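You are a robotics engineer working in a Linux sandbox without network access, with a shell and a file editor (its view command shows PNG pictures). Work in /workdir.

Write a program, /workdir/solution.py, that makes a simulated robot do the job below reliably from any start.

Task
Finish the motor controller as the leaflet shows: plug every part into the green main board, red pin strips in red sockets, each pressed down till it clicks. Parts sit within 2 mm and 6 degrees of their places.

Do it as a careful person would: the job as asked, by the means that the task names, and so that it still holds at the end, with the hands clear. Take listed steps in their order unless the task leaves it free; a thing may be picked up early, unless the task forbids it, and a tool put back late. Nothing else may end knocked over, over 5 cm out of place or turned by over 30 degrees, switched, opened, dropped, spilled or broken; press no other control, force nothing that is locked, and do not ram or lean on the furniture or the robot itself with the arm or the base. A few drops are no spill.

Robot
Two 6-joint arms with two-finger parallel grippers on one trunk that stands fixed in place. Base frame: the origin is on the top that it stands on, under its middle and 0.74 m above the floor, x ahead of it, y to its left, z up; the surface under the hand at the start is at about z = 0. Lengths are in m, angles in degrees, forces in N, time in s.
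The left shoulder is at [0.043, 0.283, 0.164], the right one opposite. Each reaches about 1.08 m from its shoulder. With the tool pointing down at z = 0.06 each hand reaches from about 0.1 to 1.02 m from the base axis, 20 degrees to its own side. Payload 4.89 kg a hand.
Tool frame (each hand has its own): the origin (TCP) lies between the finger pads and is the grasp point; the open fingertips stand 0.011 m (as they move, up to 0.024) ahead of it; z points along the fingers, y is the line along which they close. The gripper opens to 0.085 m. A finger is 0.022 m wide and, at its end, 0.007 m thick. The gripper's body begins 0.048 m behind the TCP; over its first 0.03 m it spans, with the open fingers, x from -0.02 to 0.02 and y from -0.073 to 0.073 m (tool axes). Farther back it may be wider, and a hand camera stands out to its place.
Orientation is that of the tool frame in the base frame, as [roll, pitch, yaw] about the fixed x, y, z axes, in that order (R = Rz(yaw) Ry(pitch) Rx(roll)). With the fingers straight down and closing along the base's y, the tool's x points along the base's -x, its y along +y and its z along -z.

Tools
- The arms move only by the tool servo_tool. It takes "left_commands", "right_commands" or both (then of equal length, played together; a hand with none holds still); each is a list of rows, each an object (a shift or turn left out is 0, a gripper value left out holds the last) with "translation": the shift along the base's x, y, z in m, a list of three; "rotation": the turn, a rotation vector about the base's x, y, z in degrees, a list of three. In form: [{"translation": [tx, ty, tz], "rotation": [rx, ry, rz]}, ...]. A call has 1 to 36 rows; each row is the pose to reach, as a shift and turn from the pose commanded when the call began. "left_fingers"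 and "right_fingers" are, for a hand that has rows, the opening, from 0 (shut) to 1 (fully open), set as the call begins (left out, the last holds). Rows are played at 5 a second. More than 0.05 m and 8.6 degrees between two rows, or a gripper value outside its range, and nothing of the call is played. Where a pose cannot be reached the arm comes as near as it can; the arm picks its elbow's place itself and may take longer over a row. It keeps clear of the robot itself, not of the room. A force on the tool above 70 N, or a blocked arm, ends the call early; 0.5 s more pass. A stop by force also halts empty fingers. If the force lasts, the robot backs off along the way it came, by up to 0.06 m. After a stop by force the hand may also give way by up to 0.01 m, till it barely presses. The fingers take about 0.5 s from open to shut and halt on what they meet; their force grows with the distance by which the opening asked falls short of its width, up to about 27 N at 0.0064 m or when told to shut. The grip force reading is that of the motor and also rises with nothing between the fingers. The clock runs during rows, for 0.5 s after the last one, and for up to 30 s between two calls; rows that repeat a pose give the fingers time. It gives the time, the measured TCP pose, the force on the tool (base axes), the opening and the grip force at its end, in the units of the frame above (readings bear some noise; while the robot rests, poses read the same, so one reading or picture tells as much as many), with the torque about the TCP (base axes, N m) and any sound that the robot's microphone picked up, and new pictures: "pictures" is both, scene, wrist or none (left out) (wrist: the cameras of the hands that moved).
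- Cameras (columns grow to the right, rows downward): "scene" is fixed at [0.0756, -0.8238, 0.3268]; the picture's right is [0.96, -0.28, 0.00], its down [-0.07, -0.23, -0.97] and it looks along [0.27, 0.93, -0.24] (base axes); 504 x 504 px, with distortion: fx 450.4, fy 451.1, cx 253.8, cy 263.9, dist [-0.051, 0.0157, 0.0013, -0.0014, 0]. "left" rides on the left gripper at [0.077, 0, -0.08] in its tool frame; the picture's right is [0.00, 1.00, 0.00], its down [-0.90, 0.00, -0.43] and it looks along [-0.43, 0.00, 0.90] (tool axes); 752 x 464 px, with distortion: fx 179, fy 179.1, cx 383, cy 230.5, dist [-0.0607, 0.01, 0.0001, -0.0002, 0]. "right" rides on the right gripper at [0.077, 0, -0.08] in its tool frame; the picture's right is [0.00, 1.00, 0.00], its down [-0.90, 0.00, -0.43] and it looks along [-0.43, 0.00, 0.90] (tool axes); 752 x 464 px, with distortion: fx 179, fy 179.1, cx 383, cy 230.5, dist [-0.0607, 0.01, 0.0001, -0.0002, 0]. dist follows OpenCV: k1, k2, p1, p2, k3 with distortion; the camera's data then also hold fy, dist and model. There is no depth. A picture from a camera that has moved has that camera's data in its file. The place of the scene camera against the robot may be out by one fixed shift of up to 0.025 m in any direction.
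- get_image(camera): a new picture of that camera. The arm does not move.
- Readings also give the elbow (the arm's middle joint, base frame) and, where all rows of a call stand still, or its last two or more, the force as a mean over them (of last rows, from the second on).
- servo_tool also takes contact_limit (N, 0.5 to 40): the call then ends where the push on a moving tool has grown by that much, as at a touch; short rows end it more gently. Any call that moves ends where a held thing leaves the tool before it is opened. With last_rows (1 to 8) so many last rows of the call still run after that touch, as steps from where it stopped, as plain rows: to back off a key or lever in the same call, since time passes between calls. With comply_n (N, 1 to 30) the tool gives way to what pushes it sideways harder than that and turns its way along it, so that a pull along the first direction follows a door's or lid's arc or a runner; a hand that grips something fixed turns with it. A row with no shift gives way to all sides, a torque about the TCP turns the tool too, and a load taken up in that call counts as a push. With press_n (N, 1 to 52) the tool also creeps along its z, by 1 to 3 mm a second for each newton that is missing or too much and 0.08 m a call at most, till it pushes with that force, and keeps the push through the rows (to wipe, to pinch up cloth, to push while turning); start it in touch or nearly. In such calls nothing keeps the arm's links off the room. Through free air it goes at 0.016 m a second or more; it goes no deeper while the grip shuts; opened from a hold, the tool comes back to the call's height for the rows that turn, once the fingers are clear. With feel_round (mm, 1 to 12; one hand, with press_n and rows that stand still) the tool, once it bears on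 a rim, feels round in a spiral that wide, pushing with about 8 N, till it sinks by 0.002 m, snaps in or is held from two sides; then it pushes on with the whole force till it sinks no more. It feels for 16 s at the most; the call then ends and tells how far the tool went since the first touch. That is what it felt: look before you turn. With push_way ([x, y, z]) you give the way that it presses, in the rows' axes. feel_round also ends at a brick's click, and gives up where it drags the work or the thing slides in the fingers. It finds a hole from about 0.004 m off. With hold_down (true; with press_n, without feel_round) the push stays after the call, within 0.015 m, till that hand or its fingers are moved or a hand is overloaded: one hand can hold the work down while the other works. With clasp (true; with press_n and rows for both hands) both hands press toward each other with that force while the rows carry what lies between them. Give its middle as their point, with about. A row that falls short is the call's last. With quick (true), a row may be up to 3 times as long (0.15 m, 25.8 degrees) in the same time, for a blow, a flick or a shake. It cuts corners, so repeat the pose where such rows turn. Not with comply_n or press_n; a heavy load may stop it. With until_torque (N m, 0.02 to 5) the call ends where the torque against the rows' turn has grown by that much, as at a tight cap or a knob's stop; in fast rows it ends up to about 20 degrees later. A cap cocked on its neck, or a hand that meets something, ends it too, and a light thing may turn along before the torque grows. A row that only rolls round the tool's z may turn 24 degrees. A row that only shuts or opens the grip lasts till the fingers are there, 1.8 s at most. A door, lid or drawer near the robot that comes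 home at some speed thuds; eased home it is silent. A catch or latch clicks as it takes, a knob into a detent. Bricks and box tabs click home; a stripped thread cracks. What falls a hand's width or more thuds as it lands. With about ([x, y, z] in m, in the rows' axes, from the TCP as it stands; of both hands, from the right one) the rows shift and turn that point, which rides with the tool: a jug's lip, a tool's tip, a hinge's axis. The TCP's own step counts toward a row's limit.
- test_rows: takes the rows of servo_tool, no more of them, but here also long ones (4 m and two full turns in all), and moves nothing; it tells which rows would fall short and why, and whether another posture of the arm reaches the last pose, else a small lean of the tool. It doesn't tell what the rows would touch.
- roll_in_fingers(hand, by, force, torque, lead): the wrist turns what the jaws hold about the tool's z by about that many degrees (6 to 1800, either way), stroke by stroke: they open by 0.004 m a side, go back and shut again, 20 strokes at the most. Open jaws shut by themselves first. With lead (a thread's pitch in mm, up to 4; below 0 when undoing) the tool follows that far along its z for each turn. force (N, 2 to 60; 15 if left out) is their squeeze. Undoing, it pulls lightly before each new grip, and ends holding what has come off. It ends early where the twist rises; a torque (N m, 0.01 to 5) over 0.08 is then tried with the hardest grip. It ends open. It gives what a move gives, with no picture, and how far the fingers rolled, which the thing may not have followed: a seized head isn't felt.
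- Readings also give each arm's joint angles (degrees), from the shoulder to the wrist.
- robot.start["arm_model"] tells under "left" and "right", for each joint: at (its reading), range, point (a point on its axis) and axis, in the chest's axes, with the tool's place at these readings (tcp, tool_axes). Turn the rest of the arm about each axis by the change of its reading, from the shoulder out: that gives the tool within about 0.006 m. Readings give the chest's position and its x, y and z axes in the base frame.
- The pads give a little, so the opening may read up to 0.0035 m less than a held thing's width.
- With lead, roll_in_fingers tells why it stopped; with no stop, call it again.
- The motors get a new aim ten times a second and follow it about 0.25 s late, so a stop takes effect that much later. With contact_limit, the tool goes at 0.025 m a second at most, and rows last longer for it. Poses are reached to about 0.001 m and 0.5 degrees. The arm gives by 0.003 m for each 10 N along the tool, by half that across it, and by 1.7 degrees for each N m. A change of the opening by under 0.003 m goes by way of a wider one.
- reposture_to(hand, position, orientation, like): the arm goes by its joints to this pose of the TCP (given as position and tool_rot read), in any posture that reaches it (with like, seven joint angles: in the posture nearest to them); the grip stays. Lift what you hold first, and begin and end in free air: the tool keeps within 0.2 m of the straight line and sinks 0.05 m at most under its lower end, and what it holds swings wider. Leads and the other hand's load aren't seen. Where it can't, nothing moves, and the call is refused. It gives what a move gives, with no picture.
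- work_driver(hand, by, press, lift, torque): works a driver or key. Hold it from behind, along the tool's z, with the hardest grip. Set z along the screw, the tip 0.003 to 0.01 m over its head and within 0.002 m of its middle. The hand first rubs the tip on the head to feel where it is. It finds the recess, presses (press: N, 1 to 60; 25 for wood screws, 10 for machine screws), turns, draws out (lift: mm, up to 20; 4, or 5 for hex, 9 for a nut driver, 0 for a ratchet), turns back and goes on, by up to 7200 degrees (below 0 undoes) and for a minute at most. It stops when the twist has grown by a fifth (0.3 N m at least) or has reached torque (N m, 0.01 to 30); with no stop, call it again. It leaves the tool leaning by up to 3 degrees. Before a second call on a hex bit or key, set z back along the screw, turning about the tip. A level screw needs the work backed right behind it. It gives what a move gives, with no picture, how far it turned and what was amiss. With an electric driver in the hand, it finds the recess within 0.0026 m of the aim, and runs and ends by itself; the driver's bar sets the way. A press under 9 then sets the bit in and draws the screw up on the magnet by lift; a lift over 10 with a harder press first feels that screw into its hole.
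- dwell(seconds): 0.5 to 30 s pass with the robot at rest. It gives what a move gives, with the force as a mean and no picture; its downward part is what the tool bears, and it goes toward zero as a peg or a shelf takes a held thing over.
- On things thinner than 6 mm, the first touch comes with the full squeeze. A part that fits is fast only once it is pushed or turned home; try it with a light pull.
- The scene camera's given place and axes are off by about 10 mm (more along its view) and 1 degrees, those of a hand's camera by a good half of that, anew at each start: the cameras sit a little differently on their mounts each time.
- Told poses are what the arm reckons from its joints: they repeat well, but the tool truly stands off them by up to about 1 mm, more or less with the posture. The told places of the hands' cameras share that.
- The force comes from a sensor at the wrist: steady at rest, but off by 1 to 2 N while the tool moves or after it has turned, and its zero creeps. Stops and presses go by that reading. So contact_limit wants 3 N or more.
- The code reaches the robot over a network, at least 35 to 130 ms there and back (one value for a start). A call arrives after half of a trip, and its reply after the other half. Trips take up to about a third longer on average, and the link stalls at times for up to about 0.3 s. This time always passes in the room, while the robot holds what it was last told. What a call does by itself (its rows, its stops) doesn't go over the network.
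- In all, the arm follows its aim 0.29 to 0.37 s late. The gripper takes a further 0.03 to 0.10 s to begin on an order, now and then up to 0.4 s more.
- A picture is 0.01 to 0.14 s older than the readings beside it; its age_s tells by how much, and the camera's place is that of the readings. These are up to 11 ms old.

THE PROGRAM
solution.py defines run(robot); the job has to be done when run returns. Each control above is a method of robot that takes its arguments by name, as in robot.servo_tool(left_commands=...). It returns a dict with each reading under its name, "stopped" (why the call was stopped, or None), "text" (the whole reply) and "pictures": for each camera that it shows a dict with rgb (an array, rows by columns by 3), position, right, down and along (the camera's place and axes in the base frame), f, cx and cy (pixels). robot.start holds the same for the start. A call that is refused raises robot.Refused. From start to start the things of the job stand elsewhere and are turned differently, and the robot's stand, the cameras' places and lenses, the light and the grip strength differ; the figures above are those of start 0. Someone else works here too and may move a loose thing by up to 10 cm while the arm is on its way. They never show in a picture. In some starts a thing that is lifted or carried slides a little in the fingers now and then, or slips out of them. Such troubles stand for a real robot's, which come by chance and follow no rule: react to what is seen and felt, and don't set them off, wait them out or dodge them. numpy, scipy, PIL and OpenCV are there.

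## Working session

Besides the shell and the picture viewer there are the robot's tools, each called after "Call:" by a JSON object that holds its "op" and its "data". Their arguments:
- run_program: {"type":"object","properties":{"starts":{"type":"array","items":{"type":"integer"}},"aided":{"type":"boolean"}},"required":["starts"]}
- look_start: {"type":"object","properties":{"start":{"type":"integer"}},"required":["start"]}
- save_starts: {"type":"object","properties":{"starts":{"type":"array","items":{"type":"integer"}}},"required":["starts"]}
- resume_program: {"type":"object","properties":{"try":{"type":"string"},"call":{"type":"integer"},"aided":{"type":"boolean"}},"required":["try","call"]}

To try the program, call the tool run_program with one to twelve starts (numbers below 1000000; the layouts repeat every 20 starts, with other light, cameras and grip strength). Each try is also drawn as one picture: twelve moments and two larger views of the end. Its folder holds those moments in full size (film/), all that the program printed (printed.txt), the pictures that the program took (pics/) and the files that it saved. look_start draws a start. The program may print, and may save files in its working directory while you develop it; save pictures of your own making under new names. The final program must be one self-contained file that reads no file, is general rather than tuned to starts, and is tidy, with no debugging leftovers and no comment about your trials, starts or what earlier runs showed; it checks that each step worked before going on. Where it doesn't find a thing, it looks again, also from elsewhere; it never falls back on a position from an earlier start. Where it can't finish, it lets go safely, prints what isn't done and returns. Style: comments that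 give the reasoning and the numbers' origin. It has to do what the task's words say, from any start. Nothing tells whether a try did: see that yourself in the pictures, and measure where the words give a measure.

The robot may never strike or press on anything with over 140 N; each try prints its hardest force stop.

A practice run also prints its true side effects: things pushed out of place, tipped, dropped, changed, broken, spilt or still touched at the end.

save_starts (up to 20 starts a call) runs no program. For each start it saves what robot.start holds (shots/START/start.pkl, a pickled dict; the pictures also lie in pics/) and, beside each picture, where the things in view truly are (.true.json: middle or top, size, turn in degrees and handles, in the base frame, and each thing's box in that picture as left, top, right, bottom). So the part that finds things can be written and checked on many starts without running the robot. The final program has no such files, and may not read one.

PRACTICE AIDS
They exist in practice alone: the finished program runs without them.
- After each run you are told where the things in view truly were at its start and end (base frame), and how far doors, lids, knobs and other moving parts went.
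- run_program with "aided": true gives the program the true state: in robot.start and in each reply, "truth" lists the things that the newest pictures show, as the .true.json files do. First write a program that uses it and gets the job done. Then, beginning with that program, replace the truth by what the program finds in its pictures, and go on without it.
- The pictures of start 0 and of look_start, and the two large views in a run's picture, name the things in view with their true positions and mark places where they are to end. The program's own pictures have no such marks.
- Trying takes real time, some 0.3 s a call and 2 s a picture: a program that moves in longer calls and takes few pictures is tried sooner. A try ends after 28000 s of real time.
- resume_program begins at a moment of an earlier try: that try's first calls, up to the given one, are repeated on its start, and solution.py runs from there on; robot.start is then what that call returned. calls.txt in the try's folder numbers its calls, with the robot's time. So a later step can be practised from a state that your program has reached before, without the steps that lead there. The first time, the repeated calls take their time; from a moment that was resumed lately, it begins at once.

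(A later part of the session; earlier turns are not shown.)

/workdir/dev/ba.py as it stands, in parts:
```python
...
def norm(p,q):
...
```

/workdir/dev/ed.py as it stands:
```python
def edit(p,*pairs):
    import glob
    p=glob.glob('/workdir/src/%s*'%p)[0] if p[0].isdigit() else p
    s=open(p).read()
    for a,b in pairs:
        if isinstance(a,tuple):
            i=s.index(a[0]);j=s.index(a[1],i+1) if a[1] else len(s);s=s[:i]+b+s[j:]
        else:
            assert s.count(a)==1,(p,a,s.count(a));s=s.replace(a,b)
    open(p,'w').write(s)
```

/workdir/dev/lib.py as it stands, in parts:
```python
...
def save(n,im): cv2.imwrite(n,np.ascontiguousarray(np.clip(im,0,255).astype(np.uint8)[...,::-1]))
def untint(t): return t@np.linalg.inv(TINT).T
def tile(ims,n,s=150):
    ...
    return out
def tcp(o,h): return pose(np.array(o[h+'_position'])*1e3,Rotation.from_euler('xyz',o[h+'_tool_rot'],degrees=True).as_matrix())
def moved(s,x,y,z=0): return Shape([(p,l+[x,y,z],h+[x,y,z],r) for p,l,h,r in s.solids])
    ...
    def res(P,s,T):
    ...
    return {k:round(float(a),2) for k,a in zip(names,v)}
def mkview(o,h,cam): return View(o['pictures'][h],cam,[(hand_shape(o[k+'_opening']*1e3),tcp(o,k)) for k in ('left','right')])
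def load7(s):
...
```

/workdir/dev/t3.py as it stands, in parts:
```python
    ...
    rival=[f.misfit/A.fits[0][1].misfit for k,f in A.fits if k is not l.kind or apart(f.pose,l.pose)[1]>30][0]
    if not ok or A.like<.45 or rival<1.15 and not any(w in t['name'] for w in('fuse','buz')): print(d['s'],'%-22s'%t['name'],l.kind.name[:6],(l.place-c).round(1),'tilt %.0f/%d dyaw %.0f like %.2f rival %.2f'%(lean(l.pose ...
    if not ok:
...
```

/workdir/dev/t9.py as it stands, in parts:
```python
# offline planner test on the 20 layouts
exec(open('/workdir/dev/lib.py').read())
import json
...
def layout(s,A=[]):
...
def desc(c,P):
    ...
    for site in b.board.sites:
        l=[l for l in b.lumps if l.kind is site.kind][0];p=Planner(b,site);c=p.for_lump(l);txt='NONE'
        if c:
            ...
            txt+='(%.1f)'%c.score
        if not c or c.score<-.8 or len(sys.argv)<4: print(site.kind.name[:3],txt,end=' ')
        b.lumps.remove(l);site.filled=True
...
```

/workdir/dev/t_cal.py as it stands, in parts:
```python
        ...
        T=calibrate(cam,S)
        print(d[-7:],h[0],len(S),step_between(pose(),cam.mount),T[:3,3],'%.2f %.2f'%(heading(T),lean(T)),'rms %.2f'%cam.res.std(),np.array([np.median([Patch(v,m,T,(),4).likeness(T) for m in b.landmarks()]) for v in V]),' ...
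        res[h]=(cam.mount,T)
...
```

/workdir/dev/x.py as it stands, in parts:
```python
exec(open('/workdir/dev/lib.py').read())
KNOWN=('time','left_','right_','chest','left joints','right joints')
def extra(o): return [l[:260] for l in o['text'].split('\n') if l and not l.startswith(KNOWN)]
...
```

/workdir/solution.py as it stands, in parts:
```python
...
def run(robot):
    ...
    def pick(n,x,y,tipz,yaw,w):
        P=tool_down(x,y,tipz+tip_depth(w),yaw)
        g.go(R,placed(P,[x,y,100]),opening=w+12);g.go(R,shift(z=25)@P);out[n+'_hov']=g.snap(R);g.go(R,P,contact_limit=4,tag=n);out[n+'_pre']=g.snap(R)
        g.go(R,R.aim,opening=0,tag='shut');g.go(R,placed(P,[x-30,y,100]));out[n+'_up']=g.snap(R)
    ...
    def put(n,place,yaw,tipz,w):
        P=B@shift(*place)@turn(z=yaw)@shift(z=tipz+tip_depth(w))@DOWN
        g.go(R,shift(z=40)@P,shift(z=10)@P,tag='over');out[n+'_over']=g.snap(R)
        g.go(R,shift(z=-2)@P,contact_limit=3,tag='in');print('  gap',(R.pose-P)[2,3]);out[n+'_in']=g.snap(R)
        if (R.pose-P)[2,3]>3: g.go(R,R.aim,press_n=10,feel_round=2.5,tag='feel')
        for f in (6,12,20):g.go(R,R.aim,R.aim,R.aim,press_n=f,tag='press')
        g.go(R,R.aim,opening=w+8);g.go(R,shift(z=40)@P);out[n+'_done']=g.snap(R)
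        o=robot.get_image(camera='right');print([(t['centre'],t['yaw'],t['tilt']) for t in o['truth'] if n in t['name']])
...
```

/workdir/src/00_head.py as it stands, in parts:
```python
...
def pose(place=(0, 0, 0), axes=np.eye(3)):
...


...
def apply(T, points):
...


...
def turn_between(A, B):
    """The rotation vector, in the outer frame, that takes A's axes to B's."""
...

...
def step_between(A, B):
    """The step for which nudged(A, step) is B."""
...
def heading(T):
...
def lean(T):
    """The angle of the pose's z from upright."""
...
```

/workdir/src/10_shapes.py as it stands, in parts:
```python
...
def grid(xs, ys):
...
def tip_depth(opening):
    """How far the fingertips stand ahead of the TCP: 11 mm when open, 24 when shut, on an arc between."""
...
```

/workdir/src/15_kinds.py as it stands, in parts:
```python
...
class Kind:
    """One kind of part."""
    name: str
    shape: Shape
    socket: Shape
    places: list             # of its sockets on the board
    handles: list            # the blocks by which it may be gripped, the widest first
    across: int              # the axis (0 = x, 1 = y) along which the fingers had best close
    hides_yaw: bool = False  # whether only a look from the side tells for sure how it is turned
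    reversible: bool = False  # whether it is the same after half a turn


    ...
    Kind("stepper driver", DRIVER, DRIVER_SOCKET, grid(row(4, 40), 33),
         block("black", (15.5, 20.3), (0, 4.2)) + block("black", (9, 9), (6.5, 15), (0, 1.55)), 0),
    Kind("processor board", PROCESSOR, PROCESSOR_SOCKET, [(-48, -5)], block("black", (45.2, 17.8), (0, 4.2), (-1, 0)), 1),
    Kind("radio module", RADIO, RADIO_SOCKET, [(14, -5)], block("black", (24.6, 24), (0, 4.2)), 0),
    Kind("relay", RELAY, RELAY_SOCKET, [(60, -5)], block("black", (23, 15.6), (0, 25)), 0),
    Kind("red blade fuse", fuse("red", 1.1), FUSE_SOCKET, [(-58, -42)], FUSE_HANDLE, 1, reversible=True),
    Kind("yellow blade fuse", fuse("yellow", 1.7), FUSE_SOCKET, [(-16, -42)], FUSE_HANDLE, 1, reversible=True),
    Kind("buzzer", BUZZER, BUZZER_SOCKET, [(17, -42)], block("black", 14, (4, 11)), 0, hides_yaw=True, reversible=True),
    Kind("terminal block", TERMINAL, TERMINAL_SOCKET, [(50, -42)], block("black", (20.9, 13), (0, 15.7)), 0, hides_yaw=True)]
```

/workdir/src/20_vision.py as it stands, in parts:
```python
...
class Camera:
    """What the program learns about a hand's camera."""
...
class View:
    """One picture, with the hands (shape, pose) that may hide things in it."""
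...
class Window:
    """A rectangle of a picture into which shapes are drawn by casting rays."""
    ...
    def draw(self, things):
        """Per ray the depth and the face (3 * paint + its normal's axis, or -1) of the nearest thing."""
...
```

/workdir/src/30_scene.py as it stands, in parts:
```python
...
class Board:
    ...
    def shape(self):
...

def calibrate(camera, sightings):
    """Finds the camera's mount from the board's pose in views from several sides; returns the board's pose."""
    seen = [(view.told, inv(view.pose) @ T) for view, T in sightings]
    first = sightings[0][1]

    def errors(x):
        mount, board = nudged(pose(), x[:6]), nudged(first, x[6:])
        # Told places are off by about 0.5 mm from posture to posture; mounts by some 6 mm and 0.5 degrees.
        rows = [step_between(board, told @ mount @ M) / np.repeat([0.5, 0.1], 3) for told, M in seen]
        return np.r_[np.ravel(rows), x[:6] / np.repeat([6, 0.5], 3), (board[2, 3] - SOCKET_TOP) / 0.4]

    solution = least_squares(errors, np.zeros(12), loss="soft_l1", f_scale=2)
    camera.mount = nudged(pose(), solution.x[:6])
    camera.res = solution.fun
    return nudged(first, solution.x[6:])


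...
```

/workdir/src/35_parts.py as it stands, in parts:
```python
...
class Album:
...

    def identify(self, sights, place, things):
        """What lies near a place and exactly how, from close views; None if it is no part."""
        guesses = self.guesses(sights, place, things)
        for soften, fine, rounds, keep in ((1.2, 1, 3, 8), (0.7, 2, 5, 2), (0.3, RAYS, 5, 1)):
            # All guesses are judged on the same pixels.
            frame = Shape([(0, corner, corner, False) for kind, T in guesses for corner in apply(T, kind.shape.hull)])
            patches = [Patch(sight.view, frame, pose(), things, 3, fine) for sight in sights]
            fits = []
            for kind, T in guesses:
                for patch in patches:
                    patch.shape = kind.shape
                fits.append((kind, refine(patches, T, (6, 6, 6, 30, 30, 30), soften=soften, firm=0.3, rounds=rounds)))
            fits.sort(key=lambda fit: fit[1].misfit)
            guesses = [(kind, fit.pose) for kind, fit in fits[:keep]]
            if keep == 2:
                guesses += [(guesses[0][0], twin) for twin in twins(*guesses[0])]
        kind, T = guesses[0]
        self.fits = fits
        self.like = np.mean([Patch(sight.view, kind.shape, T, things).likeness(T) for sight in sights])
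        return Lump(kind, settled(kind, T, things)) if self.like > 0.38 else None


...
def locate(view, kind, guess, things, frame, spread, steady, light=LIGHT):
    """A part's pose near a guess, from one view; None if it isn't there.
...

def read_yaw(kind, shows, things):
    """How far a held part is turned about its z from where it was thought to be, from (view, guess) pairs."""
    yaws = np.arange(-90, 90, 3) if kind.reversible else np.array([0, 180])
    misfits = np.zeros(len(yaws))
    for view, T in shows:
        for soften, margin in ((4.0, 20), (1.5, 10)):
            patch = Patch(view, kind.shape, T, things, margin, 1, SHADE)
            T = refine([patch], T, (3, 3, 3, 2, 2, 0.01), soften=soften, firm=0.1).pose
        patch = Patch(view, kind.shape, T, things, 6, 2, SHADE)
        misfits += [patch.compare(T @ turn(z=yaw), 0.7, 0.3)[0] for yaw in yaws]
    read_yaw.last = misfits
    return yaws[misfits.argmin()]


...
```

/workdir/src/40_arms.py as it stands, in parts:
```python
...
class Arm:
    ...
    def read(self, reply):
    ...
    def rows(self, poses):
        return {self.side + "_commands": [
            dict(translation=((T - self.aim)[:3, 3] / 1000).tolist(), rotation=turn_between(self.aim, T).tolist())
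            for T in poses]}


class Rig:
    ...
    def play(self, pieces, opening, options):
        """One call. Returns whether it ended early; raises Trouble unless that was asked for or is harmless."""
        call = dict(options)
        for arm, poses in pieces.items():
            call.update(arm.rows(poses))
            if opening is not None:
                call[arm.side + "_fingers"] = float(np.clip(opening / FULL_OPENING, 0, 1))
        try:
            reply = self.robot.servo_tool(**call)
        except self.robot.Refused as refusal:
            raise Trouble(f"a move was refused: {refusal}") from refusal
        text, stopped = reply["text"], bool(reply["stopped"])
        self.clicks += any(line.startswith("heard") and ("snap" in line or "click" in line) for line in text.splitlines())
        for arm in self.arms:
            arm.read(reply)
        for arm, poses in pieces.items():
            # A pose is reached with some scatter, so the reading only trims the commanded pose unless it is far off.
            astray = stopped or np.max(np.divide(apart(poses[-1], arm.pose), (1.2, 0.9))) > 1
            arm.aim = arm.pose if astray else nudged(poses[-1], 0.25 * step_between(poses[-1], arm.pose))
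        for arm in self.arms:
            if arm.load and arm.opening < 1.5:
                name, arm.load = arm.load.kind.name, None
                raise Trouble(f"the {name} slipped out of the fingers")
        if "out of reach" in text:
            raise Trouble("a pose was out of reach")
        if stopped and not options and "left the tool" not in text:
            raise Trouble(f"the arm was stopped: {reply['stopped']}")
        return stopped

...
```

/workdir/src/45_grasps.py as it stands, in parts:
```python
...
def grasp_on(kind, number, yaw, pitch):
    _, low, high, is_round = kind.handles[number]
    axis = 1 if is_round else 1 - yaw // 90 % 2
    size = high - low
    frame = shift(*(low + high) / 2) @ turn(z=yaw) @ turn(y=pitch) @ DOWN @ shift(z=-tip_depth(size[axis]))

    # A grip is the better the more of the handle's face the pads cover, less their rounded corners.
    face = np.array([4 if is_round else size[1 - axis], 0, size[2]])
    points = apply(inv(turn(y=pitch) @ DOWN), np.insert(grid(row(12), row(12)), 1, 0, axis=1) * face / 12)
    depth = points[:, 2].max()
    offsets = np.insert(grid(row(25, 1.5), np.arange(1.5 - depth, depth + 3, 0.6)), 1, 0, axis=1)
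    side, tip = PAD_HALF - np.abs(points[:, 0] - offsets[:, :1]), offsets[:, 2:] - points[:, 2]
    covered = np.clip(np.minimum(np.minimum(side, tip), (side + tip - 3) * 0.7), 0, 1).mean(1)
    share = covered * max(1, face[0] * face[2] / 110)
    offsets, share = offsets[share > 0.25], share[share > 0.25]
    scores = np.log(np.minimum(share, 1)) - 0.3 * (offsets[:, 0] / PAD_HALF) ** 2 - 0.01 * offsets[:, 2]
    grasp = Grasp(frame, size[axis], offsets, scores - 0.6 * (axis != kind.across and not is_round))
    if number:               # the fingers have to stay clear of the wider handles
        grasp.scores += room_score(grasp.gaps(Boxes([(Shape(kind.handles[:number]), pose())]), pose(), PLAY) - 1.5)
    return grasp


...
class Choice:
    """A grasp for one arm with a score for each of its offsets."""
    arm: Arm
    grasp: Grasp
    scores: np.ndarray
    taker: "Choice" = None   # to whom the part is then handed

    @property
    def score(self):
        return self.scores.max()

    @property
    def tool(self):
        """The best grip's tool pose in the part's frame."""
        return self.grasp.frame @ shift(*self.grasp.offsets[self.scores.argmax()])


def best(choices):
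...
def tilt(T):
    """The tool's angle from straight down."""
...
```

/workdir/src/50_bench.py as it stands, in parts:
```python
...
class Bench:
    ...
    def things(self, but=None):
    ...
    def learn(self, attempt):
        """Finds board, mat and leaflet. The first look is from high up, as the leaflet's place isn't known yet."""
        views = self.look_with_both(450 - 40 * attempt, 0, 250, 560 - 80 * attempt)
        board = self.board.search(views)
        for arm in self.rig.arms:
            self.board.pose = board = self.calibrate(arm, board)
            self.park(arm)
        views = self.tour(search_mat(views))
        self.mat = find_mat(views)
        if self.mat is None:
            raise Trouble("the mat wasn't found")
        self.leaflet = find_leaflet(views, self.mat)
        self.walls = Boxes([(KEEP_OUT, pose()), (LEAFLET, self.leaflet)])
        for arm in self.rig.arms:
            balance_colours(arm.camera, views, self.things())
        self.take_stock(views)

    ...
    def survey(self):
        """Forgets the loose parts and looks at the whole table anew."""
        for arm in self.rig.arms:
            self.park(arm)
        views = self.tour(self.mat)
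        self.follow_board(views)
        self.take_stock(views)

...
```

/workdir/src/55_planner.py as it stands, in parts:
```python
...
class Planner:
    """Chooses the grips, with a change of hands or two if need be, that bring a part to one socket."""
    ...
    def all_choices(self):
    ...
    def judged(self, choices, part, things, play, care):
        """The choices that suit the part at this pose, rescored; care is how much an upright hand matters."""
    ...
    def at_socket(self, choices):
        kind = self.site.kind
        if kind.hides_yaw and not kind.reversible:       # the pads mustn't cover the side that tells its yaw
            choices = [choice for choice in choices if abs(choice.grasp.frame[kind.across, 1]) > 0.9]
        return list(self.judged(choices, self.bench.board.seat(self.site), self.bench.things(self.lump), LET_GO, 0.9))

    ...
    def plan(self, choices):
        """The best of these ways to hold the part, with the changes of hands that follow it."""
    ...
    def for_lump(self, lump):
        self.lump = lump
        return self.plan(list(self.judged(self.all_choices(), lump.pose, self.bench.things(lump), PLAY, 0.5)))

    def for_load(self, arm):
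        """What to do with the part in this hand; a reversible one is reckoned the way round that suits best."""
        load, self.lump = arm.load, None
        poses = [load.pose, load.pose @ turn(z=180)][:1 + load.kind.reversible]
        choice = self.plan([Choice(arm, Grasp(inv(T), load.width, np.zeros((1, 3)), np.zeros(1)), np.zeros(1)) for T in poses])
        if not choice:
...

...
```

```bash
cd /workdir && cat > dev/t10.py <<'EOF'
__name__='x';exec(open('/workdir/dev/t9.py').read())
b=layout(0)
for i in (4,5,7):
    site=b.board.sites[i];p=Planner(b,site);p.lump=None
    for c in sorted(p.at_socket(p.all_choices()),key=lambda c:-c.score)[:16:4]: print(desc(c,pose()),c.score.round(2),c.grasp.scores[c.scores.argmax()].round(2),c.grasp.offsets[c.scores.argmax()])
ims=[]
for s,n in ((1,'yellow'),(2,'red'),(2,'yellow'),(10,'red'),(10,'yellow'),(13,'red'),(1,'radio')):
    b=layout(s);l=[l for l in b.lumps if n in l.kind.name][0]
    blank=dict(rgb=np.zeros((150,150,3)),position=(l.place+[0,0,1000])/1000,right=(0,-1,0),down=(-1,0,0),along=(0,0,-1),f=1500,cx=75,cy=75)
    f=Window(View(blank,Camera(),()),(0,0),(150,150),1).draw(b.things())[1];ims.append(untint(PAINT_TINTS[f//3]));print(s,n,lean(l.pose),l.place)
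save('/tmp/a.png',tile(ims,7,140))
EOF
python3 dev/t10.py
```

```text
Traceback (most recent call last):
  File "/workdir/dev/t10.py", line 1, in <module>
    __name__='x';exec(open('/workdir/dev/t9.py').read())
                 ~~~~^^^^^^^^^^^^^^^^^^^^^^^^^^^^^^^^^^^
  File "<string>", line 2, in <module>
  File "<string>", line 3, in <module>
  File "/workdir/src/45_grasps.py", line 82, in <module>
    @dataclass
     ^^^^^^^^^
AttributeError: 'NoneType' object has no attribute '__dict__'. Did you mean: '__dir__'?
```

View /tmp/a.png

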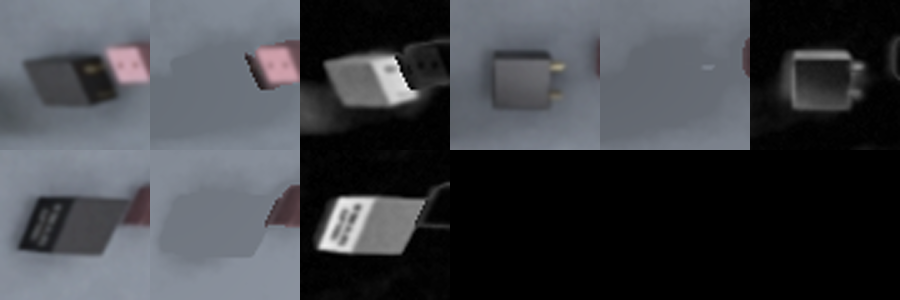

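```bash
cd /workdir && python3 - <<'EOF'
exec(open('dev/ed.py').read())
edit('45',('taker: "Choice" = None   # to whom the part is then handed','taker: object = None     # the choice to which the part is then handed'))
EOF
python3 dev/t10.py
```

```text
Rx45/0 -1.47 -1.37 [0.   0.   7.41]
Rx45/15 -1.66 -1.44 [0.   0.   5.81]
Rx45/15 -1.72 -1.44 [0.   0.   5.81]
Rx45/45 -2.68 -1.69 [-3.    0.   -2.21]
Ly24/0 -2.08 -1.76 [0.   0.   6.21]
Ly24/15 -2.2 -1.78 [-1.5   0.    5.56]
Ly24/15 -2.25 -1.78 [1.5  0.   5.56]
Lx25/30 -2.3 -1.77 [-13.5   0.   -5.3]
Ry4/0 -0.45 -0.55 [0.   0.   2.55]
Ry4/15 -0.73 -0.71 [-4.5   0.    0.38]
Ry4/15 -0.78 -0.71 [4.5  0.   0.38]
Ly4/30 -0.99 -0.69 [-3.    0.   -2.85]
1 yellow 86.0 [370.   -94.    10.12]
2 red 86.0 [426.   109.    10.12]
2 yellow 86.0 [ 326.   -208.     10.12]
10 red 86.0 [ 166.   -212.     10.12]
10 yellow 86.0 [ 343.   -162.     10.12]
13 red 86.0 [ 256.   -322.     10.12]
1 radio 149.0 [504.   209.    11.23]
```

View /tmp/a.png

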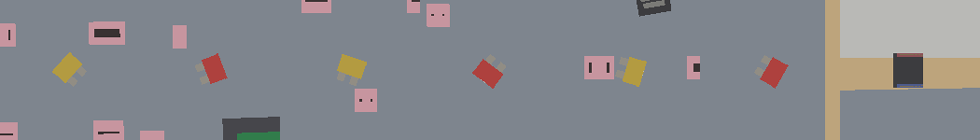

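```bash
cd /workdir && python3 - <<'EOF'
exec(open('dev/ed.py').read())
edit('45',('grid(row(12), row(12))','grid(row(12, 1), row(12, 1))'))
EOF
python3 dev/t9.py 0 5; sed -i 's/c.score<-.8/c.score<-1.6 and not("fuse" in l.kind.name and c.score>-3.6)/' dev/t9.py; python3 dev/t9.py 1 2 3 4 6 7 8 9 10 11 12 13 14 15 16 17 18 19
```

```text
0: ste Lx9/0(-0.1) ste Rx9/0(-0.2) ste Lx9/0(-0.1) ste Rx9/0(-0.1) pro Rx45/0(-0.7) rad Lx25/0(-0.9) rel Lx23/0>Rx23/0(-0.9) red Rx19/4>Ly4/15(-5.0) yel Rx19/4>Ly4/15(-5.0) buz Ry14/0(0.3) ter Rx21/15(-0.3) t4
5: ste Lx9/0(-0.4) ste Lx9/0(-0.1) ste Lx9/0(-0.1) ste Ly9/0(-0.8) pro Lx45/0(-0.7) rad Lx25/0(-0.9) rel Lx23/15>Rx23/15(-2.2) red Rx19/4>Ly4/15(-5.0) yel Ry4/2(0.3) buz Ry14/0(0.3) ter Rx21/0(0.2) t3
1: rad NONE red Rx19/4>Ly4/15(-5.0) yel NONE t4
2: red NONE yel NONE t18
3: red Rx19/4>Ly4/15(-5.0) yel Rx19/4>Ly4/15(-5.0) t2
4: red Rx19/4>Ly4/15(-5.0) yel Rx19/4>Ly4/15(-5.0) t2
6: ste Lx16/19>Rx9/0(-2.0) red Lx19/4>Ry4/15(-5.0) yel Rx19/4>Ly4/15(-5.0) t2
7: red Rx19/4>Ly4/15(-5.0) yel Rx19/4>Ly4/15(-5.0) t2
8: pro Lx45/12>Ry18/0(-3.2) rad Lx25/26(-2.5) red Rx19/4>Ly4/15(-5.0) yel Rx19/4>Ly4/15(-5.0) t2
9: ste Lx16/16>Rx9/0(-1.9) rad Ry24/0>Lx25/90>Ry24/0(-5.4) red Rx19/4>Ly4/15(-5.0) yel Rx19/4>Ly4/15(-5.0) t8
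10: red NONE yel NONE t7
11: red Rx19/4>Ly4/15(-5.0) yel Rx19/4>Ly4/15(-5.0) t2
12: red Lx19/4>Ry4/15(-5.0) yel Rx19/4>Ly4/15(-5.0) t2
13: red NONE yel Rx19/4>Ly4/15(-5.0) t8
14: red Lx19/4>Ry4/15(-5.0) yel Rx19/4>Ly4/15(-5.0) t2
15: red Lx19/4>Ry4/30(-6.1) yel Rx19/4>Ly4/15(-5.0) t9
16: red Rx19/4>Ly4/15(-5.0) yel Rx19/4>Ly4/15(-5.0) t2
17: red Rx19/4>Ly4/15(-5.1) yel Rx19/4>Ly4/15(-5.0) t2
18: red Rx19/4>Ly4/30(-5.1) yel Rx19/4>Ly4/30(-5.4) t8
19: red Rx19/4>Ly4/15(-5.0) yel Rx19/4>Ly4/15(-5.0) t2
```

```bash
cd /workdir && python3 - <<'EOF'
exec(open('dev/ed.py').read())
edit('45',('''    covered = np.clip(np.minimum(np.minimum(side, tip), (side + tip - 3) * 0.7), 0, 1).mean(1)''','''    covered = np.clip(np.minimum(np.minimum(side, tip), (side + tip - 1) * 0.7), 0, 1).mean(1)'''),
 ('offsets[share > 0.25], share[share > 0.25]','offsets[share > 0.15], share[share > 0.15]'),
 ('scores - 0.6 * (axis != kind.across and not is_round)','scores - kind.unease[axis]'))
edit('15',('''    across: int              # the axis (0 = x, 1 = y) along which the fingers had best close
''','''    unease: tuple            # what a grip across its x, and one across its y, takes off a plan's score
'''),('(0, 1.55)), 0),','(0, 1.55)), (0, 0.6)),'),('(-1, 0)), 1),','(-1, 0)), (2.5, 0)),'),('(0, 4.2)), 0),','(0, 4.2)), (0, 0.6)),'),('(0, 25)), 0),','(0, 25)), (0, 0.3)),'),
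 ('-58, -42)], FUSE_HANDLE, 1,','-58, -42)], FUSE_HANDLE, (0.6, 0),'),('-16, -42)], FUSE_HANDLE, 1,','-16, -42)], FUSE_HANDLE, (0.6, 0),'),('(4, 11)), 0,','(4, 11)), (0, 0),'),('(0, 15.7)), 0,','(0, 15.7)), (0, 0.6),'))
edit('55',('frame[kind.across, 1]','frame[0, 1]'),
 ('''        return self.plan(list(self.judged(self.all_choices(), lump.pose, self.bench.things(lump), PLAY, 0.5)))
''','''        picks = list(self.judged(self.all_choices(), lump.pose, self.bench.things(lump), PLAY, 0.5))
        return self.plan(picks) or best(picks)       # at worst it is only carried to where there is more room
'''))
EOF
sed -i 's/c.score>-3.6/c.score>-4.9 and c.taker/; s/c.score<-1.6 and/(c.score<-1.6 or lean(l.pose)>50) and/' dev/t9.py; python3 dev/t9.py 0; python3 dev/t9.py 1 2 8 9 10 13 15 18
cat > dev/main.py <<'EOF'
exec(open('/workdir/dev/lib.py').read())
import resource,traceback
LOG=open('log.txt','w',buffering=1);REC=[];G={'n':0,'t':0,'truth':[],'call':0}
def log(*a): print('[%d %.0f]'%(G['call'],G['t']),*a,file=LOG)
_print=print
def print(*a,**k):
    if 'file' not in k: log('PRINT',*a);a=('[%d]'%G['call'],*a)
    _print(*a,**k)
KNOWN=('time','left_','right_','chest','left joints','right joints')
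def extra(o): return [l[:150] for l in o['text'].split('\n') if l and not l.startswith(KNOWN)]
def r1(x): return np.round(x,1)
def fr(T): return '%s h%.1f l%.1f'%(r1(T[:3,3]),heading(T),lean(T))
def truth_of(kind,p):
    t=min((t for t in G['truth'] if kind in t['name']),key=lambda t:np.linalg.norm(np.array(t['centre'])*1e3-p),default=None)
    return '' if t is None else 'TRUE d%s y%d t%d'%(r1(np.array(t['centre'])*1e3-p),t['yaw'],t['tilt'])
class Spy:
    def __init__(s,r): s.r=r;s.start=r.start;s.Refused=r.Refused
    def servo_tool(s,**k):
        o=s.r.servo_tool(**k);G['call']+=1;G['t']=o['time'];e=extra(o);opt={a:b for a,b in k.items() if a in('contact_limit','press_n','feel_round')}
        for h in ('left','right'):
            if h+'_commands' in k and (e or opt or k.get(h+'_fingers')==0): log('  ',h[0],opt or '',r1(np.array(o[h+'_position'])*1e3),'F',o[h+'_force'],'op %.1f'%(o[h+'_opening']*1e3),[x.replace('the force on the tool changed by as much as was asked','TOUCH').split('; the commanded')[0] for x in e] or '')
        return o
    def get_image(s,**k):
        o=s.r.get_image(**k);G['call']+=1;G['n']+=1;G['truth']=o.get('truth',[]);return o
def wrapped(owner,name,after=None,before=None):
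    f=owner[name] if isinstance(owner,dict) else getattr(owner,name)
    def g(*a,**k):
        if before: before(*a,**k)
        r=f(*a,**k)
        if after: after(r,*a,**k)
        return r
    owner.__setitem__(name,g) if isinstance(owner,dict) else setattr(owner,name,g)
def slim(x):
    if isinstance(x,View): return ('view',x.number,{k:getattr(x,k) for k in ('told','focal','centre','lens','size')},x.camera.mount,x.camera.gain,slim(x.hands))
    if isinstance(x,Sight): return slim(x.view)
    if isinstance(x,Shape): return ('shape',x.paint,x.low,x.high,x.round)
    if isinstance(x,Kind): return ('kind',x.name)
    if isinstance(x,(list,tuple)): return [slim(y) for y in x]
    return x
RECF=open('rec.pkl','wb')
def rec(tag,*a): pickle.dump((tag,G['call'],slim(a),G['truth']),RECF);RECF.flush()
def a_look(v,*a): v.number=G['call']
wrapped(Rig,'look',a_look)
def a_loc(T,view,kind,guess,things,frame,*a):
    p,raw,like=locate.last;m=kind.shape.middle;R=frame[:3,:3];rec('locate',view,kind,guess,things,frame,*a)
    log('  locate',sys._getframe(2).f_code.co_name,'like %.2f shown %.2f raw'%(like,p.shown),r1((apply(raw,m)-apply(guess,m))@R),r1(turn_between(guess,raw)@R),'->',None if T is None else r1((apply(T,m)-apply(guess,m))@R),truth_of(kind.name,apply(guess if T is None else T,m)))
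wrapped(globals(),'locate',a_loc)
def a_id(l,s,sights,place,things):
    k,f=s.fits[0];rec('identify',sights,place,things);log('  identify',r1(place),k.name,'like %.2f'%s.like,fr(l.pose)+' '+truth_of(k.name,l.place) if l else 'REJECTED')
wrapped(Album,'identify',a_id)
def a_yaw(y,*a): rec('yaw',*a);m=read_yaw.last;log('  yaw',y,'misfit %.2f..%.2f'%(m.min(),m.max()))
wrapped(globals(),'read_yaw',a_yaw)
def a_cal(T,c,S): log('cal',len(S),r1(step_between(pose(),c.mount)),fr(T),'rms %.2f'%c.res.std(),truth_of('main',T[:3,3]))
wrapped(globals(),'calibrate',a_cal,lambda c,S:rec('cal',S))
wrapped(Bench,'follow_board',lambda r,s,*a:log('  board',fr(s.board.pose)),lambda s,v,*a:rec('board',v,s.board.pose,[x.filled for x in s.board.sites]))
wrapped(Bench,'take_stock',lambda r,s,v:(rec('stock',v,s.things()),log('stock',len(s.hints),'mat',fr(s.mat),'leaf',fr(s.leaflet))))
def desc(c):
    f=c.grasp.frame;return '%s%s%.0f/%.0f%s'%(c.arm.side[0].upper(),'xyz'[abs(f[:3,1]).argmax()],c.grasp.width,tilt(f),r1(apply(c.tool,(0,0,tip_depth(c.grasp.width)))))+(' > '+desc(c.taker) if c.taker else '')
for n in ('for_lump','for_load'): wrapped(Planner,n,lambda c,*a,n=n:log(' ',n,c and '%s (%.1f)'%(desc(c),c.score)))
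wrapped(Job,'fill',before=lambda s,site,*a:log('FILL',site.kind.name,site.place))
_run=run
def run(robot):
    try: _run(Spy(robot))
    except Exception: log(traceback.format_exc());raise
    log('END cpu %.0f s, mem %d MB'%(time.process_time(),resource.getrusage(0).ru_maxrss/1024))
EOF
echo "exec(open('/workdir/dev/main.py').read())" > solution.py; cat runs/010_start5/calls.txt | head -8 | cut -c1-150; ls runs/010_start5/pics | head -8
```

```text
0: ste Lx9/0(-0.1) ste Rx9/0(-0.2) ste Lx9/0(-0.1) ste Rx9/0(-0.1) pro Ry18/0(-0.8) rad Lx25/0(-0.8) rel Lx23/0>Rx23/0(-0.8) red Rx19/4>Ly4/15(-4.4) yel Rx19/4>Ly4/15(-4.4) buz Ry14/0(0.3) ter Rx21/15(-0.3) t5
1: rad NONE rel Rx23/0>Lx23/0(-0.8) yel Lx19/4>Ry4/105>Ly4/15(-8.4) t12
2: red Lx19/41(-5.2) yel Rx19/4>Ly4/105>Ry4/15(-7.6) t18
8: pro Lx45/3>Ry18/0(-4.8) rad Lx25/26(-2.4) t3
9: ste Lx16/16>Rx9/0(-1.9) pro Ly18/0(-1.8) rad Ry24/0>Lx25/90>Ry24/0(-5.4) t9
10: red Rx19/34>Lx19/30(-7.0) yel Rx19/4>Ly4/105>Ry4/15(-7.6) t12
13: red Rx19/34>Lx19/30(-7.0) t8
15: red Rx19/41(-5.2) t8
18: rel Rx23/0>Lx23/0(-1.4) yel Lx19/11>Ry4/15(-5.1) t3
1 2.0 s servo_tool
2 3.7 s servo_tool
3 4.9 s servo_tool
4 5.0 s get_image
5 7.0 s servo_tool
6 7.2 s get_image
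7 9.0 s servo_tool
8 10.4 s servo_tool
000_left.json
000_left.png
000_right.json
000_right.png
000_scene.json
000_scene.png
004_right.json
004_right.png
```

Call:
{"op": "run_program", "data": {"starts": [3,7,16], "aided": true}}

```text
start 3: the program ran to its end; ended at 833 s after 450 calls; force stops 0; side effects: none; picture: runs/011_start3/film.png
truly, at the start (base frame, m): green main board middle [0.331, 0.01, 0.021], turned -88.0 degrees; purple stepper driver middle [0.436, 0.18, 0.019], turned 85.0 degrees; purple stepper driver middle [0.334, 0.14, 0.019], turned 66.0 degrees; purple stepper driver middle [0.197, -0.035, 0.019], turned 49.0 degrees; purple stepper driver middle [0.369, 0.301, 0.019], turned -79.0 degrees; blue processor board middle [0.251, 0.234, 0.015], turned 93.0 degrees; black radio module middle [0.485, 0.232, 0.015], turned 118.0 degrees; black relay middle [0.214, 0.07, 0.024], turned 113.0 degrees; red blade fuse middle [0.222, -0.143, 0.01], turned 119.0 degrees; yellow blade fuse middle [0.185, -0.128, 0.01], turned -130.0 degrees; orange terminal block middle [0.353, -0.223, 0.019], turned -32.0 degrees; white buzzer middle [0.443, -0.137, 0.017], turned -137.0 degrees; motor controller leaflet middle [0.62, 0.03, 0.133], turned -90.0 degrees; grey work mat middle [0.326, 0.01, 0.013], turned -88.0 degrees
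truly, at the end (base frame, m): green main board middle [0.331, 0.01, 0.021], turned -88.0 degrees; purple stepper driver middle [0.365, -0.009, 0.038], turned -88.0 degrees; purple stepper driver middle [0.362, 0.071, 0.038], turned -88.0 degrees; purple stepper driver middle [0.363, 0.031, 0.038], turned -88.0 degrees; purple stepper driver middle [0.366, -0.049, 0.038], turned -88.0 degrees; blue processor board middle [0.325, 0.058, 0.034], turned -89.0 degrees; black radio module middle [0.327, -0.004, 0.034], turned -88.0 degrees; black relay middle [0.328, -0.05, 0.043], turned -88.0 degrees; red blade fuse middle [0.222, -0.143, 0.01], turned 119.0 degrees; yellow blade fuse middle [0.186, -0.127, 0.01], turned -130.0 degrees; orange terminal block middle [0.291, -0.041, 0.038], turned -88.0 degrees; white buzzer middle [0.29, -0.008, 0.036], turned -142.0 degrees
[141] radio module: it can't be brought to its socket as it is held
[207] red blade fuse: the fingers didn't get it as planned
[208] red blade fuse: a move was cut short
[266] red blade fuse: the fingers didn't get it as planned
[267] red blade fuse: a move was cut short
[328] red blade fuse: the fingers didn't get it as planned
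[329] yellow blade fuse: a move was cut short
[353] yellow blade fuse: the fingers didn't get it as planned
[354] yellow blade fuse: a move was cut short
[378] yellow blade fuse: the fingers didn't get it as planned
[379] yellow blade fuse: a move was cut short

start 7: the program ran to its end; ended at 967 s after 539 calls; force stops 0; side effects: none; picture: runs/011_start7/film.png
truly, at the start (base frame, m): green main board middle [0.283, 0.09, 0.021], turned -171.0 degrees; purple stepper driver middle [0.418, 0.199, 0.019], turned 134.0 degrees; purple stepper driver middle [0.523, 0.446, 0.019], turned -154.0 degrees; purple stepper driver middle [0.442, 0.036, 0.019], turned 34.0 degrees; purple stepper driver middle [0.296, 0.277, 0.019], turned -67.0 degrees; blue processor board middle [0.25, 0.227, 0.015], turned -112.0 degrees; black radio module middle [0.487, 0.058, 0.015], turned 64.0 degrees; black relay middle [0.481, 0.177, 0.024], turned 135.0 degrees; red blade fuse middle [0.458, -0.185, 0.01], turned -120.0 degrees; yellow blade fuse middle [0.49, -0.116, 0.01], turned -165.0 degrees; orange terminal block middle [0.422, -0.147, 0.019], turned -3.0 degrees; white buzzer middle [0.332, -0.036, 0.017], turned -8.0 degrees; motor controller leaflet middle [0.67, 0.13, 0.133], turned -90.0 degrees
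truly, at the end (base frame, m): green main board middle [0.283, 0.089, 0.021], turned -171.0 degrees; purple stepper driver middle [0.308, 0.06, 0.038], turned -172.0 degrees; purple stepper driver middle [0.229, 0.048, 0.038], turned -172.0 degrees; purple stepper driver middle [0.348, 0.066, 0.038], turned -171.0 degrees; purple stepper driver middle [0.269, 0.054, 0.038], turned -171.0 degrees; blue processor board middle [0.25, 0.227, 0.015], turned -112.0 degrees; black radio module middle [0.269, 0.092, 0.034], turned -171.0 degrees; black relay middle [0.223, 0.085, 0.043], turned -172.0 degrees; red blade fuse middle [0.443, 0.032, 0.01], turned 8.0 degrees; yellow blade fuse middle [0.487, -0.118, 0.01], turned -167.0 degrees; orange terminal block middle [0.228, 0.123, 0.038], turned -170.0 degrees; white buzzer middle [0.26, 0.128, 0.036], turned -37.0 degrees
[114] processor board: the fingers didn't get it as planned
[116] processor board: a move was cut short
[140] processor board: the fingers didn't get it as planned
[142] processor board: a move was cut short
[166] processor board: the fingers didn't get it as planned
[168] radio module: a move was cut short
[192] radio module: the fingers didn't get it as planned
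[274] red blade fuse: the main board isn't in sight
[317] red blade fuse: the main board isn't in sight
[360] red blade fuse: the main board isn't in sight
[387] red blade fuse: the fingers didn't get it as planned
[388] red blade fuse: a move was cut short
[412] yellow blade fuse: the fingers didn't get it as planned
[413] yellow blade fuse: a move was cut short
[435] yellow blade fuse: it no longer lies where it was
[459] yellow blade fuse: the fingers didn't get it as planned
[460] yellow blade fuse: a move was cut short

start 16: the program crashed; ended at 47 s after 23 calls; force stops 0; side effects: none; picture: runs/011_start16/film.png
truly, at the start (base frame, m): green main board middle [0.252, 0.068, 0.021], turned -94.0 degrees; purple stepper driver middle [0.473, 0.108, 0.019], turned 56.0 degrees; purple stepper driver middle [0.532, 0.306, 0.019], turned 149.0 degrees; purple stepper driver middle [0.4, 0.022, 0.019], turned -54.0 degrees; purple stepper driver middle [0.354, 0.404, 0.019], turned 107.0 degrees; blue processor board middle [0.32, 0.287, 0.015], turned 58.0 degrees; black radio module middle [0.424, -0.049, 0.015], turned -51.0 degrees; black relay middle [0.369, -0.253, 0.024], turned 6.0 degrees; red blade fuse middle [0.434, 0.051, 0.01], turned 80.0 degrees; yellow blade fuse middle [0.491, -0.216, 0.01], turned 41.0 degrees; orange terminal block middle [0.387, -0.016, 0.019], turned -89.0 degrees; white buzzer middle [0.37, 0.06, 0.017], turned 46.0 degrees; motor controller leaflet middle [0.665, 0.101, 0.133], turned -88.0 degrees; grey work mat middle [0.375, 0.08, 0.013], turned -90.0 degrees
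truly, at the end (base frame, m): green main board middle [0.252, 0.068, 0.021], turned -94.0 degrees; purple stepper driver middle [0.473, 0.108, 0.019], turned 56.0 degrees; purple stepper driver middle [0.532, 0.306, 0.019], turned 149.0 degrees; purple stepper driver middle [0.4, 0.022, 0.019], turned -54.0 degrees; purple stepper driver middle [0.354, 0.404, 0.019], turned 107.0 degrees; blue processor board middle [0.32, 0.287, 0.015], turned 58.0 degrees; black radio module middle [0.424, -0.049, 0.015], turned -51.0 degrees; red blade fuse middle [0.434, 0.051, 0.01], turned 80.0 degrees; yellow blade fuse middle [0.491, -0.216, 0.01], turned 41.0 degrees; orange terminal block middle [0.387, -0.016, 0.019], turned -89.0 degrees; white buzzer middle [0.37, 0.06, 0.017], turned 46.0 degrees; grey work mat middle [0.375, 0.08, 0.013], turned -90.0 degrees; motor controller leaflet middle [0.665, 0.101, 0.133], turned -88.0 degrees
Traceback (most recent call last):
  File "<string>", line 63, in run
  File "/workdir/src/60_job.py", line 198, in run
    Job(robot).run()
    ~~~~~~~~~~~~~~^^
  File "/workdir/src/60_job.py", line 191, in run
    self.bench.learn(0)
    ~~~~~~~~~~~~~~~~^^^
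  File "/workdir/src/50_bench.py", line 87, in learn
    self.board.pose = board = self.calibrate(arm, board)
                              ~~~~~~~~~~~~~~^^^^^^^^^^^^
  File "/workdir/src/50_bench.py", line 79, in calibrate
    raise Trouble("the main board wasn't found")
<run_path>.Trouble: the main board wasn't found
```

```bash
cd /workdir
cat runs/011_start16/log.txt | head -3; sed -n '1,26p' runs/011_start3/log.txt | cut -c1-170 | sed "s/{'contact_limit': /{cl/"; grep -n "yaw\|END" runs/011_start3/log.txt; awk '/FILL red/{f=1} f{print; if(++n>12)exit}' runs/011_start3/log.txt | cut -c1-170;  awk '/FILL proc/{f=1} f{print; if(++n>8)exit}' runs/011_start7/log.txt | cut -c1-170
```

```text
[14 25] cal 5 [ 2.  -1.7 -0.4  0.1  0.4  0.4] [252.   68.5  33.2] h-94.7 l0.0 rms 0.53 TRUE d[  0.   -0.5 -12.2] y-94 t0
[23 46] Traceback (most recent call last):
  File "<string>", line 63, in run
[14 25] cal 5 [-4.3 -1.   4.3  0.3 -0.3  0.6] [332.1   9.6  33.2] h-88.5 l0.1 rms 0.91 TRUE d[ -1.1   0.4 -12.2] y-88 t0
[25 50] cal 5 [ 2.1  2.7  2.7 -0.3  0.4  0.1] [332.    9.9  33.3] h-88.4 l0.0 rms 0.72 TRUE d[ -1.    0.1 -12.3] y-88 t0
[38 64] stock 21 mat [327.4  10.3  -0. ] h-88.1 l0.0 leaf [524.  28.   0.] h0.0 l60.0
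[38 64] FILL stepper driver (np.float64(-60.0), np.int64(33))
[43 77]   identify [336.4 139.5  16. ] stepper driver like 0.69 [335.2 139.6  14. ] h65.9 l0.0 TRUE d[-1.2  0.4  0.5] y66 t0
[43 77]   for_lump Lx9/0[-0.  -1.5  7.7] (-0.1)
[45 83]   locate pick like 0.60 shown 1.00 raw [ 0.1  0.1 -0.6] [-0.   0.   0.3] -> [-0.2  0.2  0. ] TRUE d[-0.9  0.2  0.5] y66 t0
[46 85]    l {cl5} [336.4 139.4  46.6] F [0.1, 0.8, -0.3] op 17.2 
[47 87]    l  [336.4 139.4  46.7] F [-0.6, 0.6, -0.4] op 9.0 
[49 88]   locate check_load like 0.74 shown 0.61 raw [-0.7 -0.2  1.1] [-0.1  1.4  0.1] -> [ 0.  -0.2  0.1] TRUE d[-0.8  0.3  0. ] y66 t0
[49 88]   for_load Lx9/1[ 0.2 -1.4  8.4] (0.2)
[51 94]   board [332.   10.1  33.1] h-88.4 l0.2
[51 94]   locate check_load like 0.62 shown 0.64 raw [ 1.3  0.  -0.3] [-0.1  0.2  0.2] -> [-0.   0.1  1.6] TRUE d[0.4 0.4 1.1] y-88 t1
[53 96]   board [331.8   9.9  32.9] h-88.4 l0.4
[53 96]   locate check_load like 0.34 shown 0.65 raw [-0.  -0.3 -0.4] [-0.  -1.1 -0.1] -> [-0.  -0.3 -0.4] TRUE d[-0.6  0.4  1.8] y-88 t2
[54 98]    l {cl4} [361.7  70.6  67.1] F [-1.5, 0.6, 2.3] op 9.0 
[55 100]    l {'press_n': 30} [362.   70.5  62.8] F [-7.0, 5.0, 27.4] op 9.0 ['heard: snap']
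[58 104] FILL stepper driver (np.float64(-20.0), np.int64(33))
[63 115]   identify [197.6 -34.1  16. ] stepper driver like 0.56 [197.3 -35.2  14. ] h48.4 l0.0 TRUE d[-0.3  0.2  0.5] y49 t0
[63 115]   for_lump Lx9/0[0.  1.6 7.7] (-0.1)
[66 129]   locate pick like 0.73 shown 1.00 raw [ 1.  -0.5  0.4] [-0.   0.   0.2] -> [ 0.8 -0.4  0. ] TRUE d[-1.2  0.6  0.5] y49 t0
[67 132]    l {cl5} [196.8 -34.5  46.2] F [0.4, 0.1, 0.4] op 16.8 
[68 133]    l  [196.8 -34.6  46.3] F [0.1, 0.0, 0.4] op 9.4 
[70 134]   locate check_load like 0.51 shown 0.65 raw [-0.7 -0.5  0.3] [-0.4  1.5  0.2] -> [ 0.  -0.5 -0.6] TRUE d[-1.4  0.1 -0.7] y49 t1
[70 134]   for_load Lx9/2[-0.5  1.6  7.2] (0.2)
[72 142]   board [332.1   9.3  33.3] h-88.5 l0.1
196:[412 754]   yaw -27 misfit 3.59..4.38
213:[439 811]   yaw 0 misfit 122.61..195.43
220:[450 833] END cpu 148 s, mem 271 MB
[198 390] FILL red blade fuse (-58, -42)
[203 399]   identify [ 223.3 -139.    16. ] red blade fuse like 0.61 [ 219.7 -145.     9.9] h119.2 l86.6 TRUE d[-0.5  0.4 -0.1] y119 t86
[203 399]   identify [ 183.4 -123.9   16. ] yellow blade fuse like 0.62 [ 188.  -129.9    9.9] h-129.7 l86.6 TRUE d[-0.5 -0.2 -0.1] y-130 t86
[203 399]   for_lump Rx19/90[-0.  -0.1 -4.2] > Ly4/15[-4.1  0.   8.2] (-4.4)
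[205 405]   locate pick like 0.85 shown 1.00 raw [-0.5  0.  -0. ] [ 0.  -0.  -0.4] -> [-0.5  0.   0. ] TRUE d[ 0.   0.4 -0.1] y119 t86
[206 407]    r {'contact_limit': 5} [ 214.  -148.1   34.3] F [0.0, -0.5, -0.4] op 27.3 
[207 409]    r  [ 213.9 -148.    35.3] F [-0.5, -0.8, 4.4] op 0.0 
[207 409] PRINT red blade fuse: the fingers didn't get it as planned
[208 410]    r  [ 213.8 -148.1   35.7] F [-0.2, -0.2, -0.4] op 3.9 ['stopped in row 1 (right hand): the held thing left the tool']
[208 410] PRINT red blade fuse: a move was cut short
[223 425]   board [331.9  10.   32.8] h-88.4 l0.5
[223 425] stock 19 mat [327.4  10.3  -0. ] h-88.1 l0.0 leaf [524.  28.   0.] h0.0 l60.0
[228 437]   identify [ 224.2 -139.9   16. ] red blade fuse like 0.28 REJECTED
[106 196] FILL processor board (-48, -5)
[110 202]   identify [250.3 225.7  16. ] processor board like 0.42 [249.6 226.   14. ] h-112.2 l0.0 TRUE d[0.  0.1 0.1] y-112 t0
[110 202]   for_lump Ly18/0[-1.   0.   1.3] (-0.8)
[112 208]   locate pick like 0.41 shown 1.00 raw [ 0.3  0.9 -1.2] [-0.1  0.  -0. ] -> [-0.   0.2  0. ] TRUE d[ 0.  -0.1  0.1] y-112 t0
[113 211]    l {'contact_limit': 5} [249.9 227.4  39.8] F [-0.6, 0.1, -0.5] op 25.3 
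[114 212]    l  [249.9 226.9  41.3] F [-1.3, -0.3, 5.0] op 0.0 
[114 212] PRINT processor board: the fingers didn't get it as planned
[116 215]    l  [249.7 227.3  46.8] F [-0.5, -0.7, -0.5] op 4.0 ['stopped in row 3 (left hand): the held thing left the tool']
[116 215] PRINT processor board: a move was cut short
```

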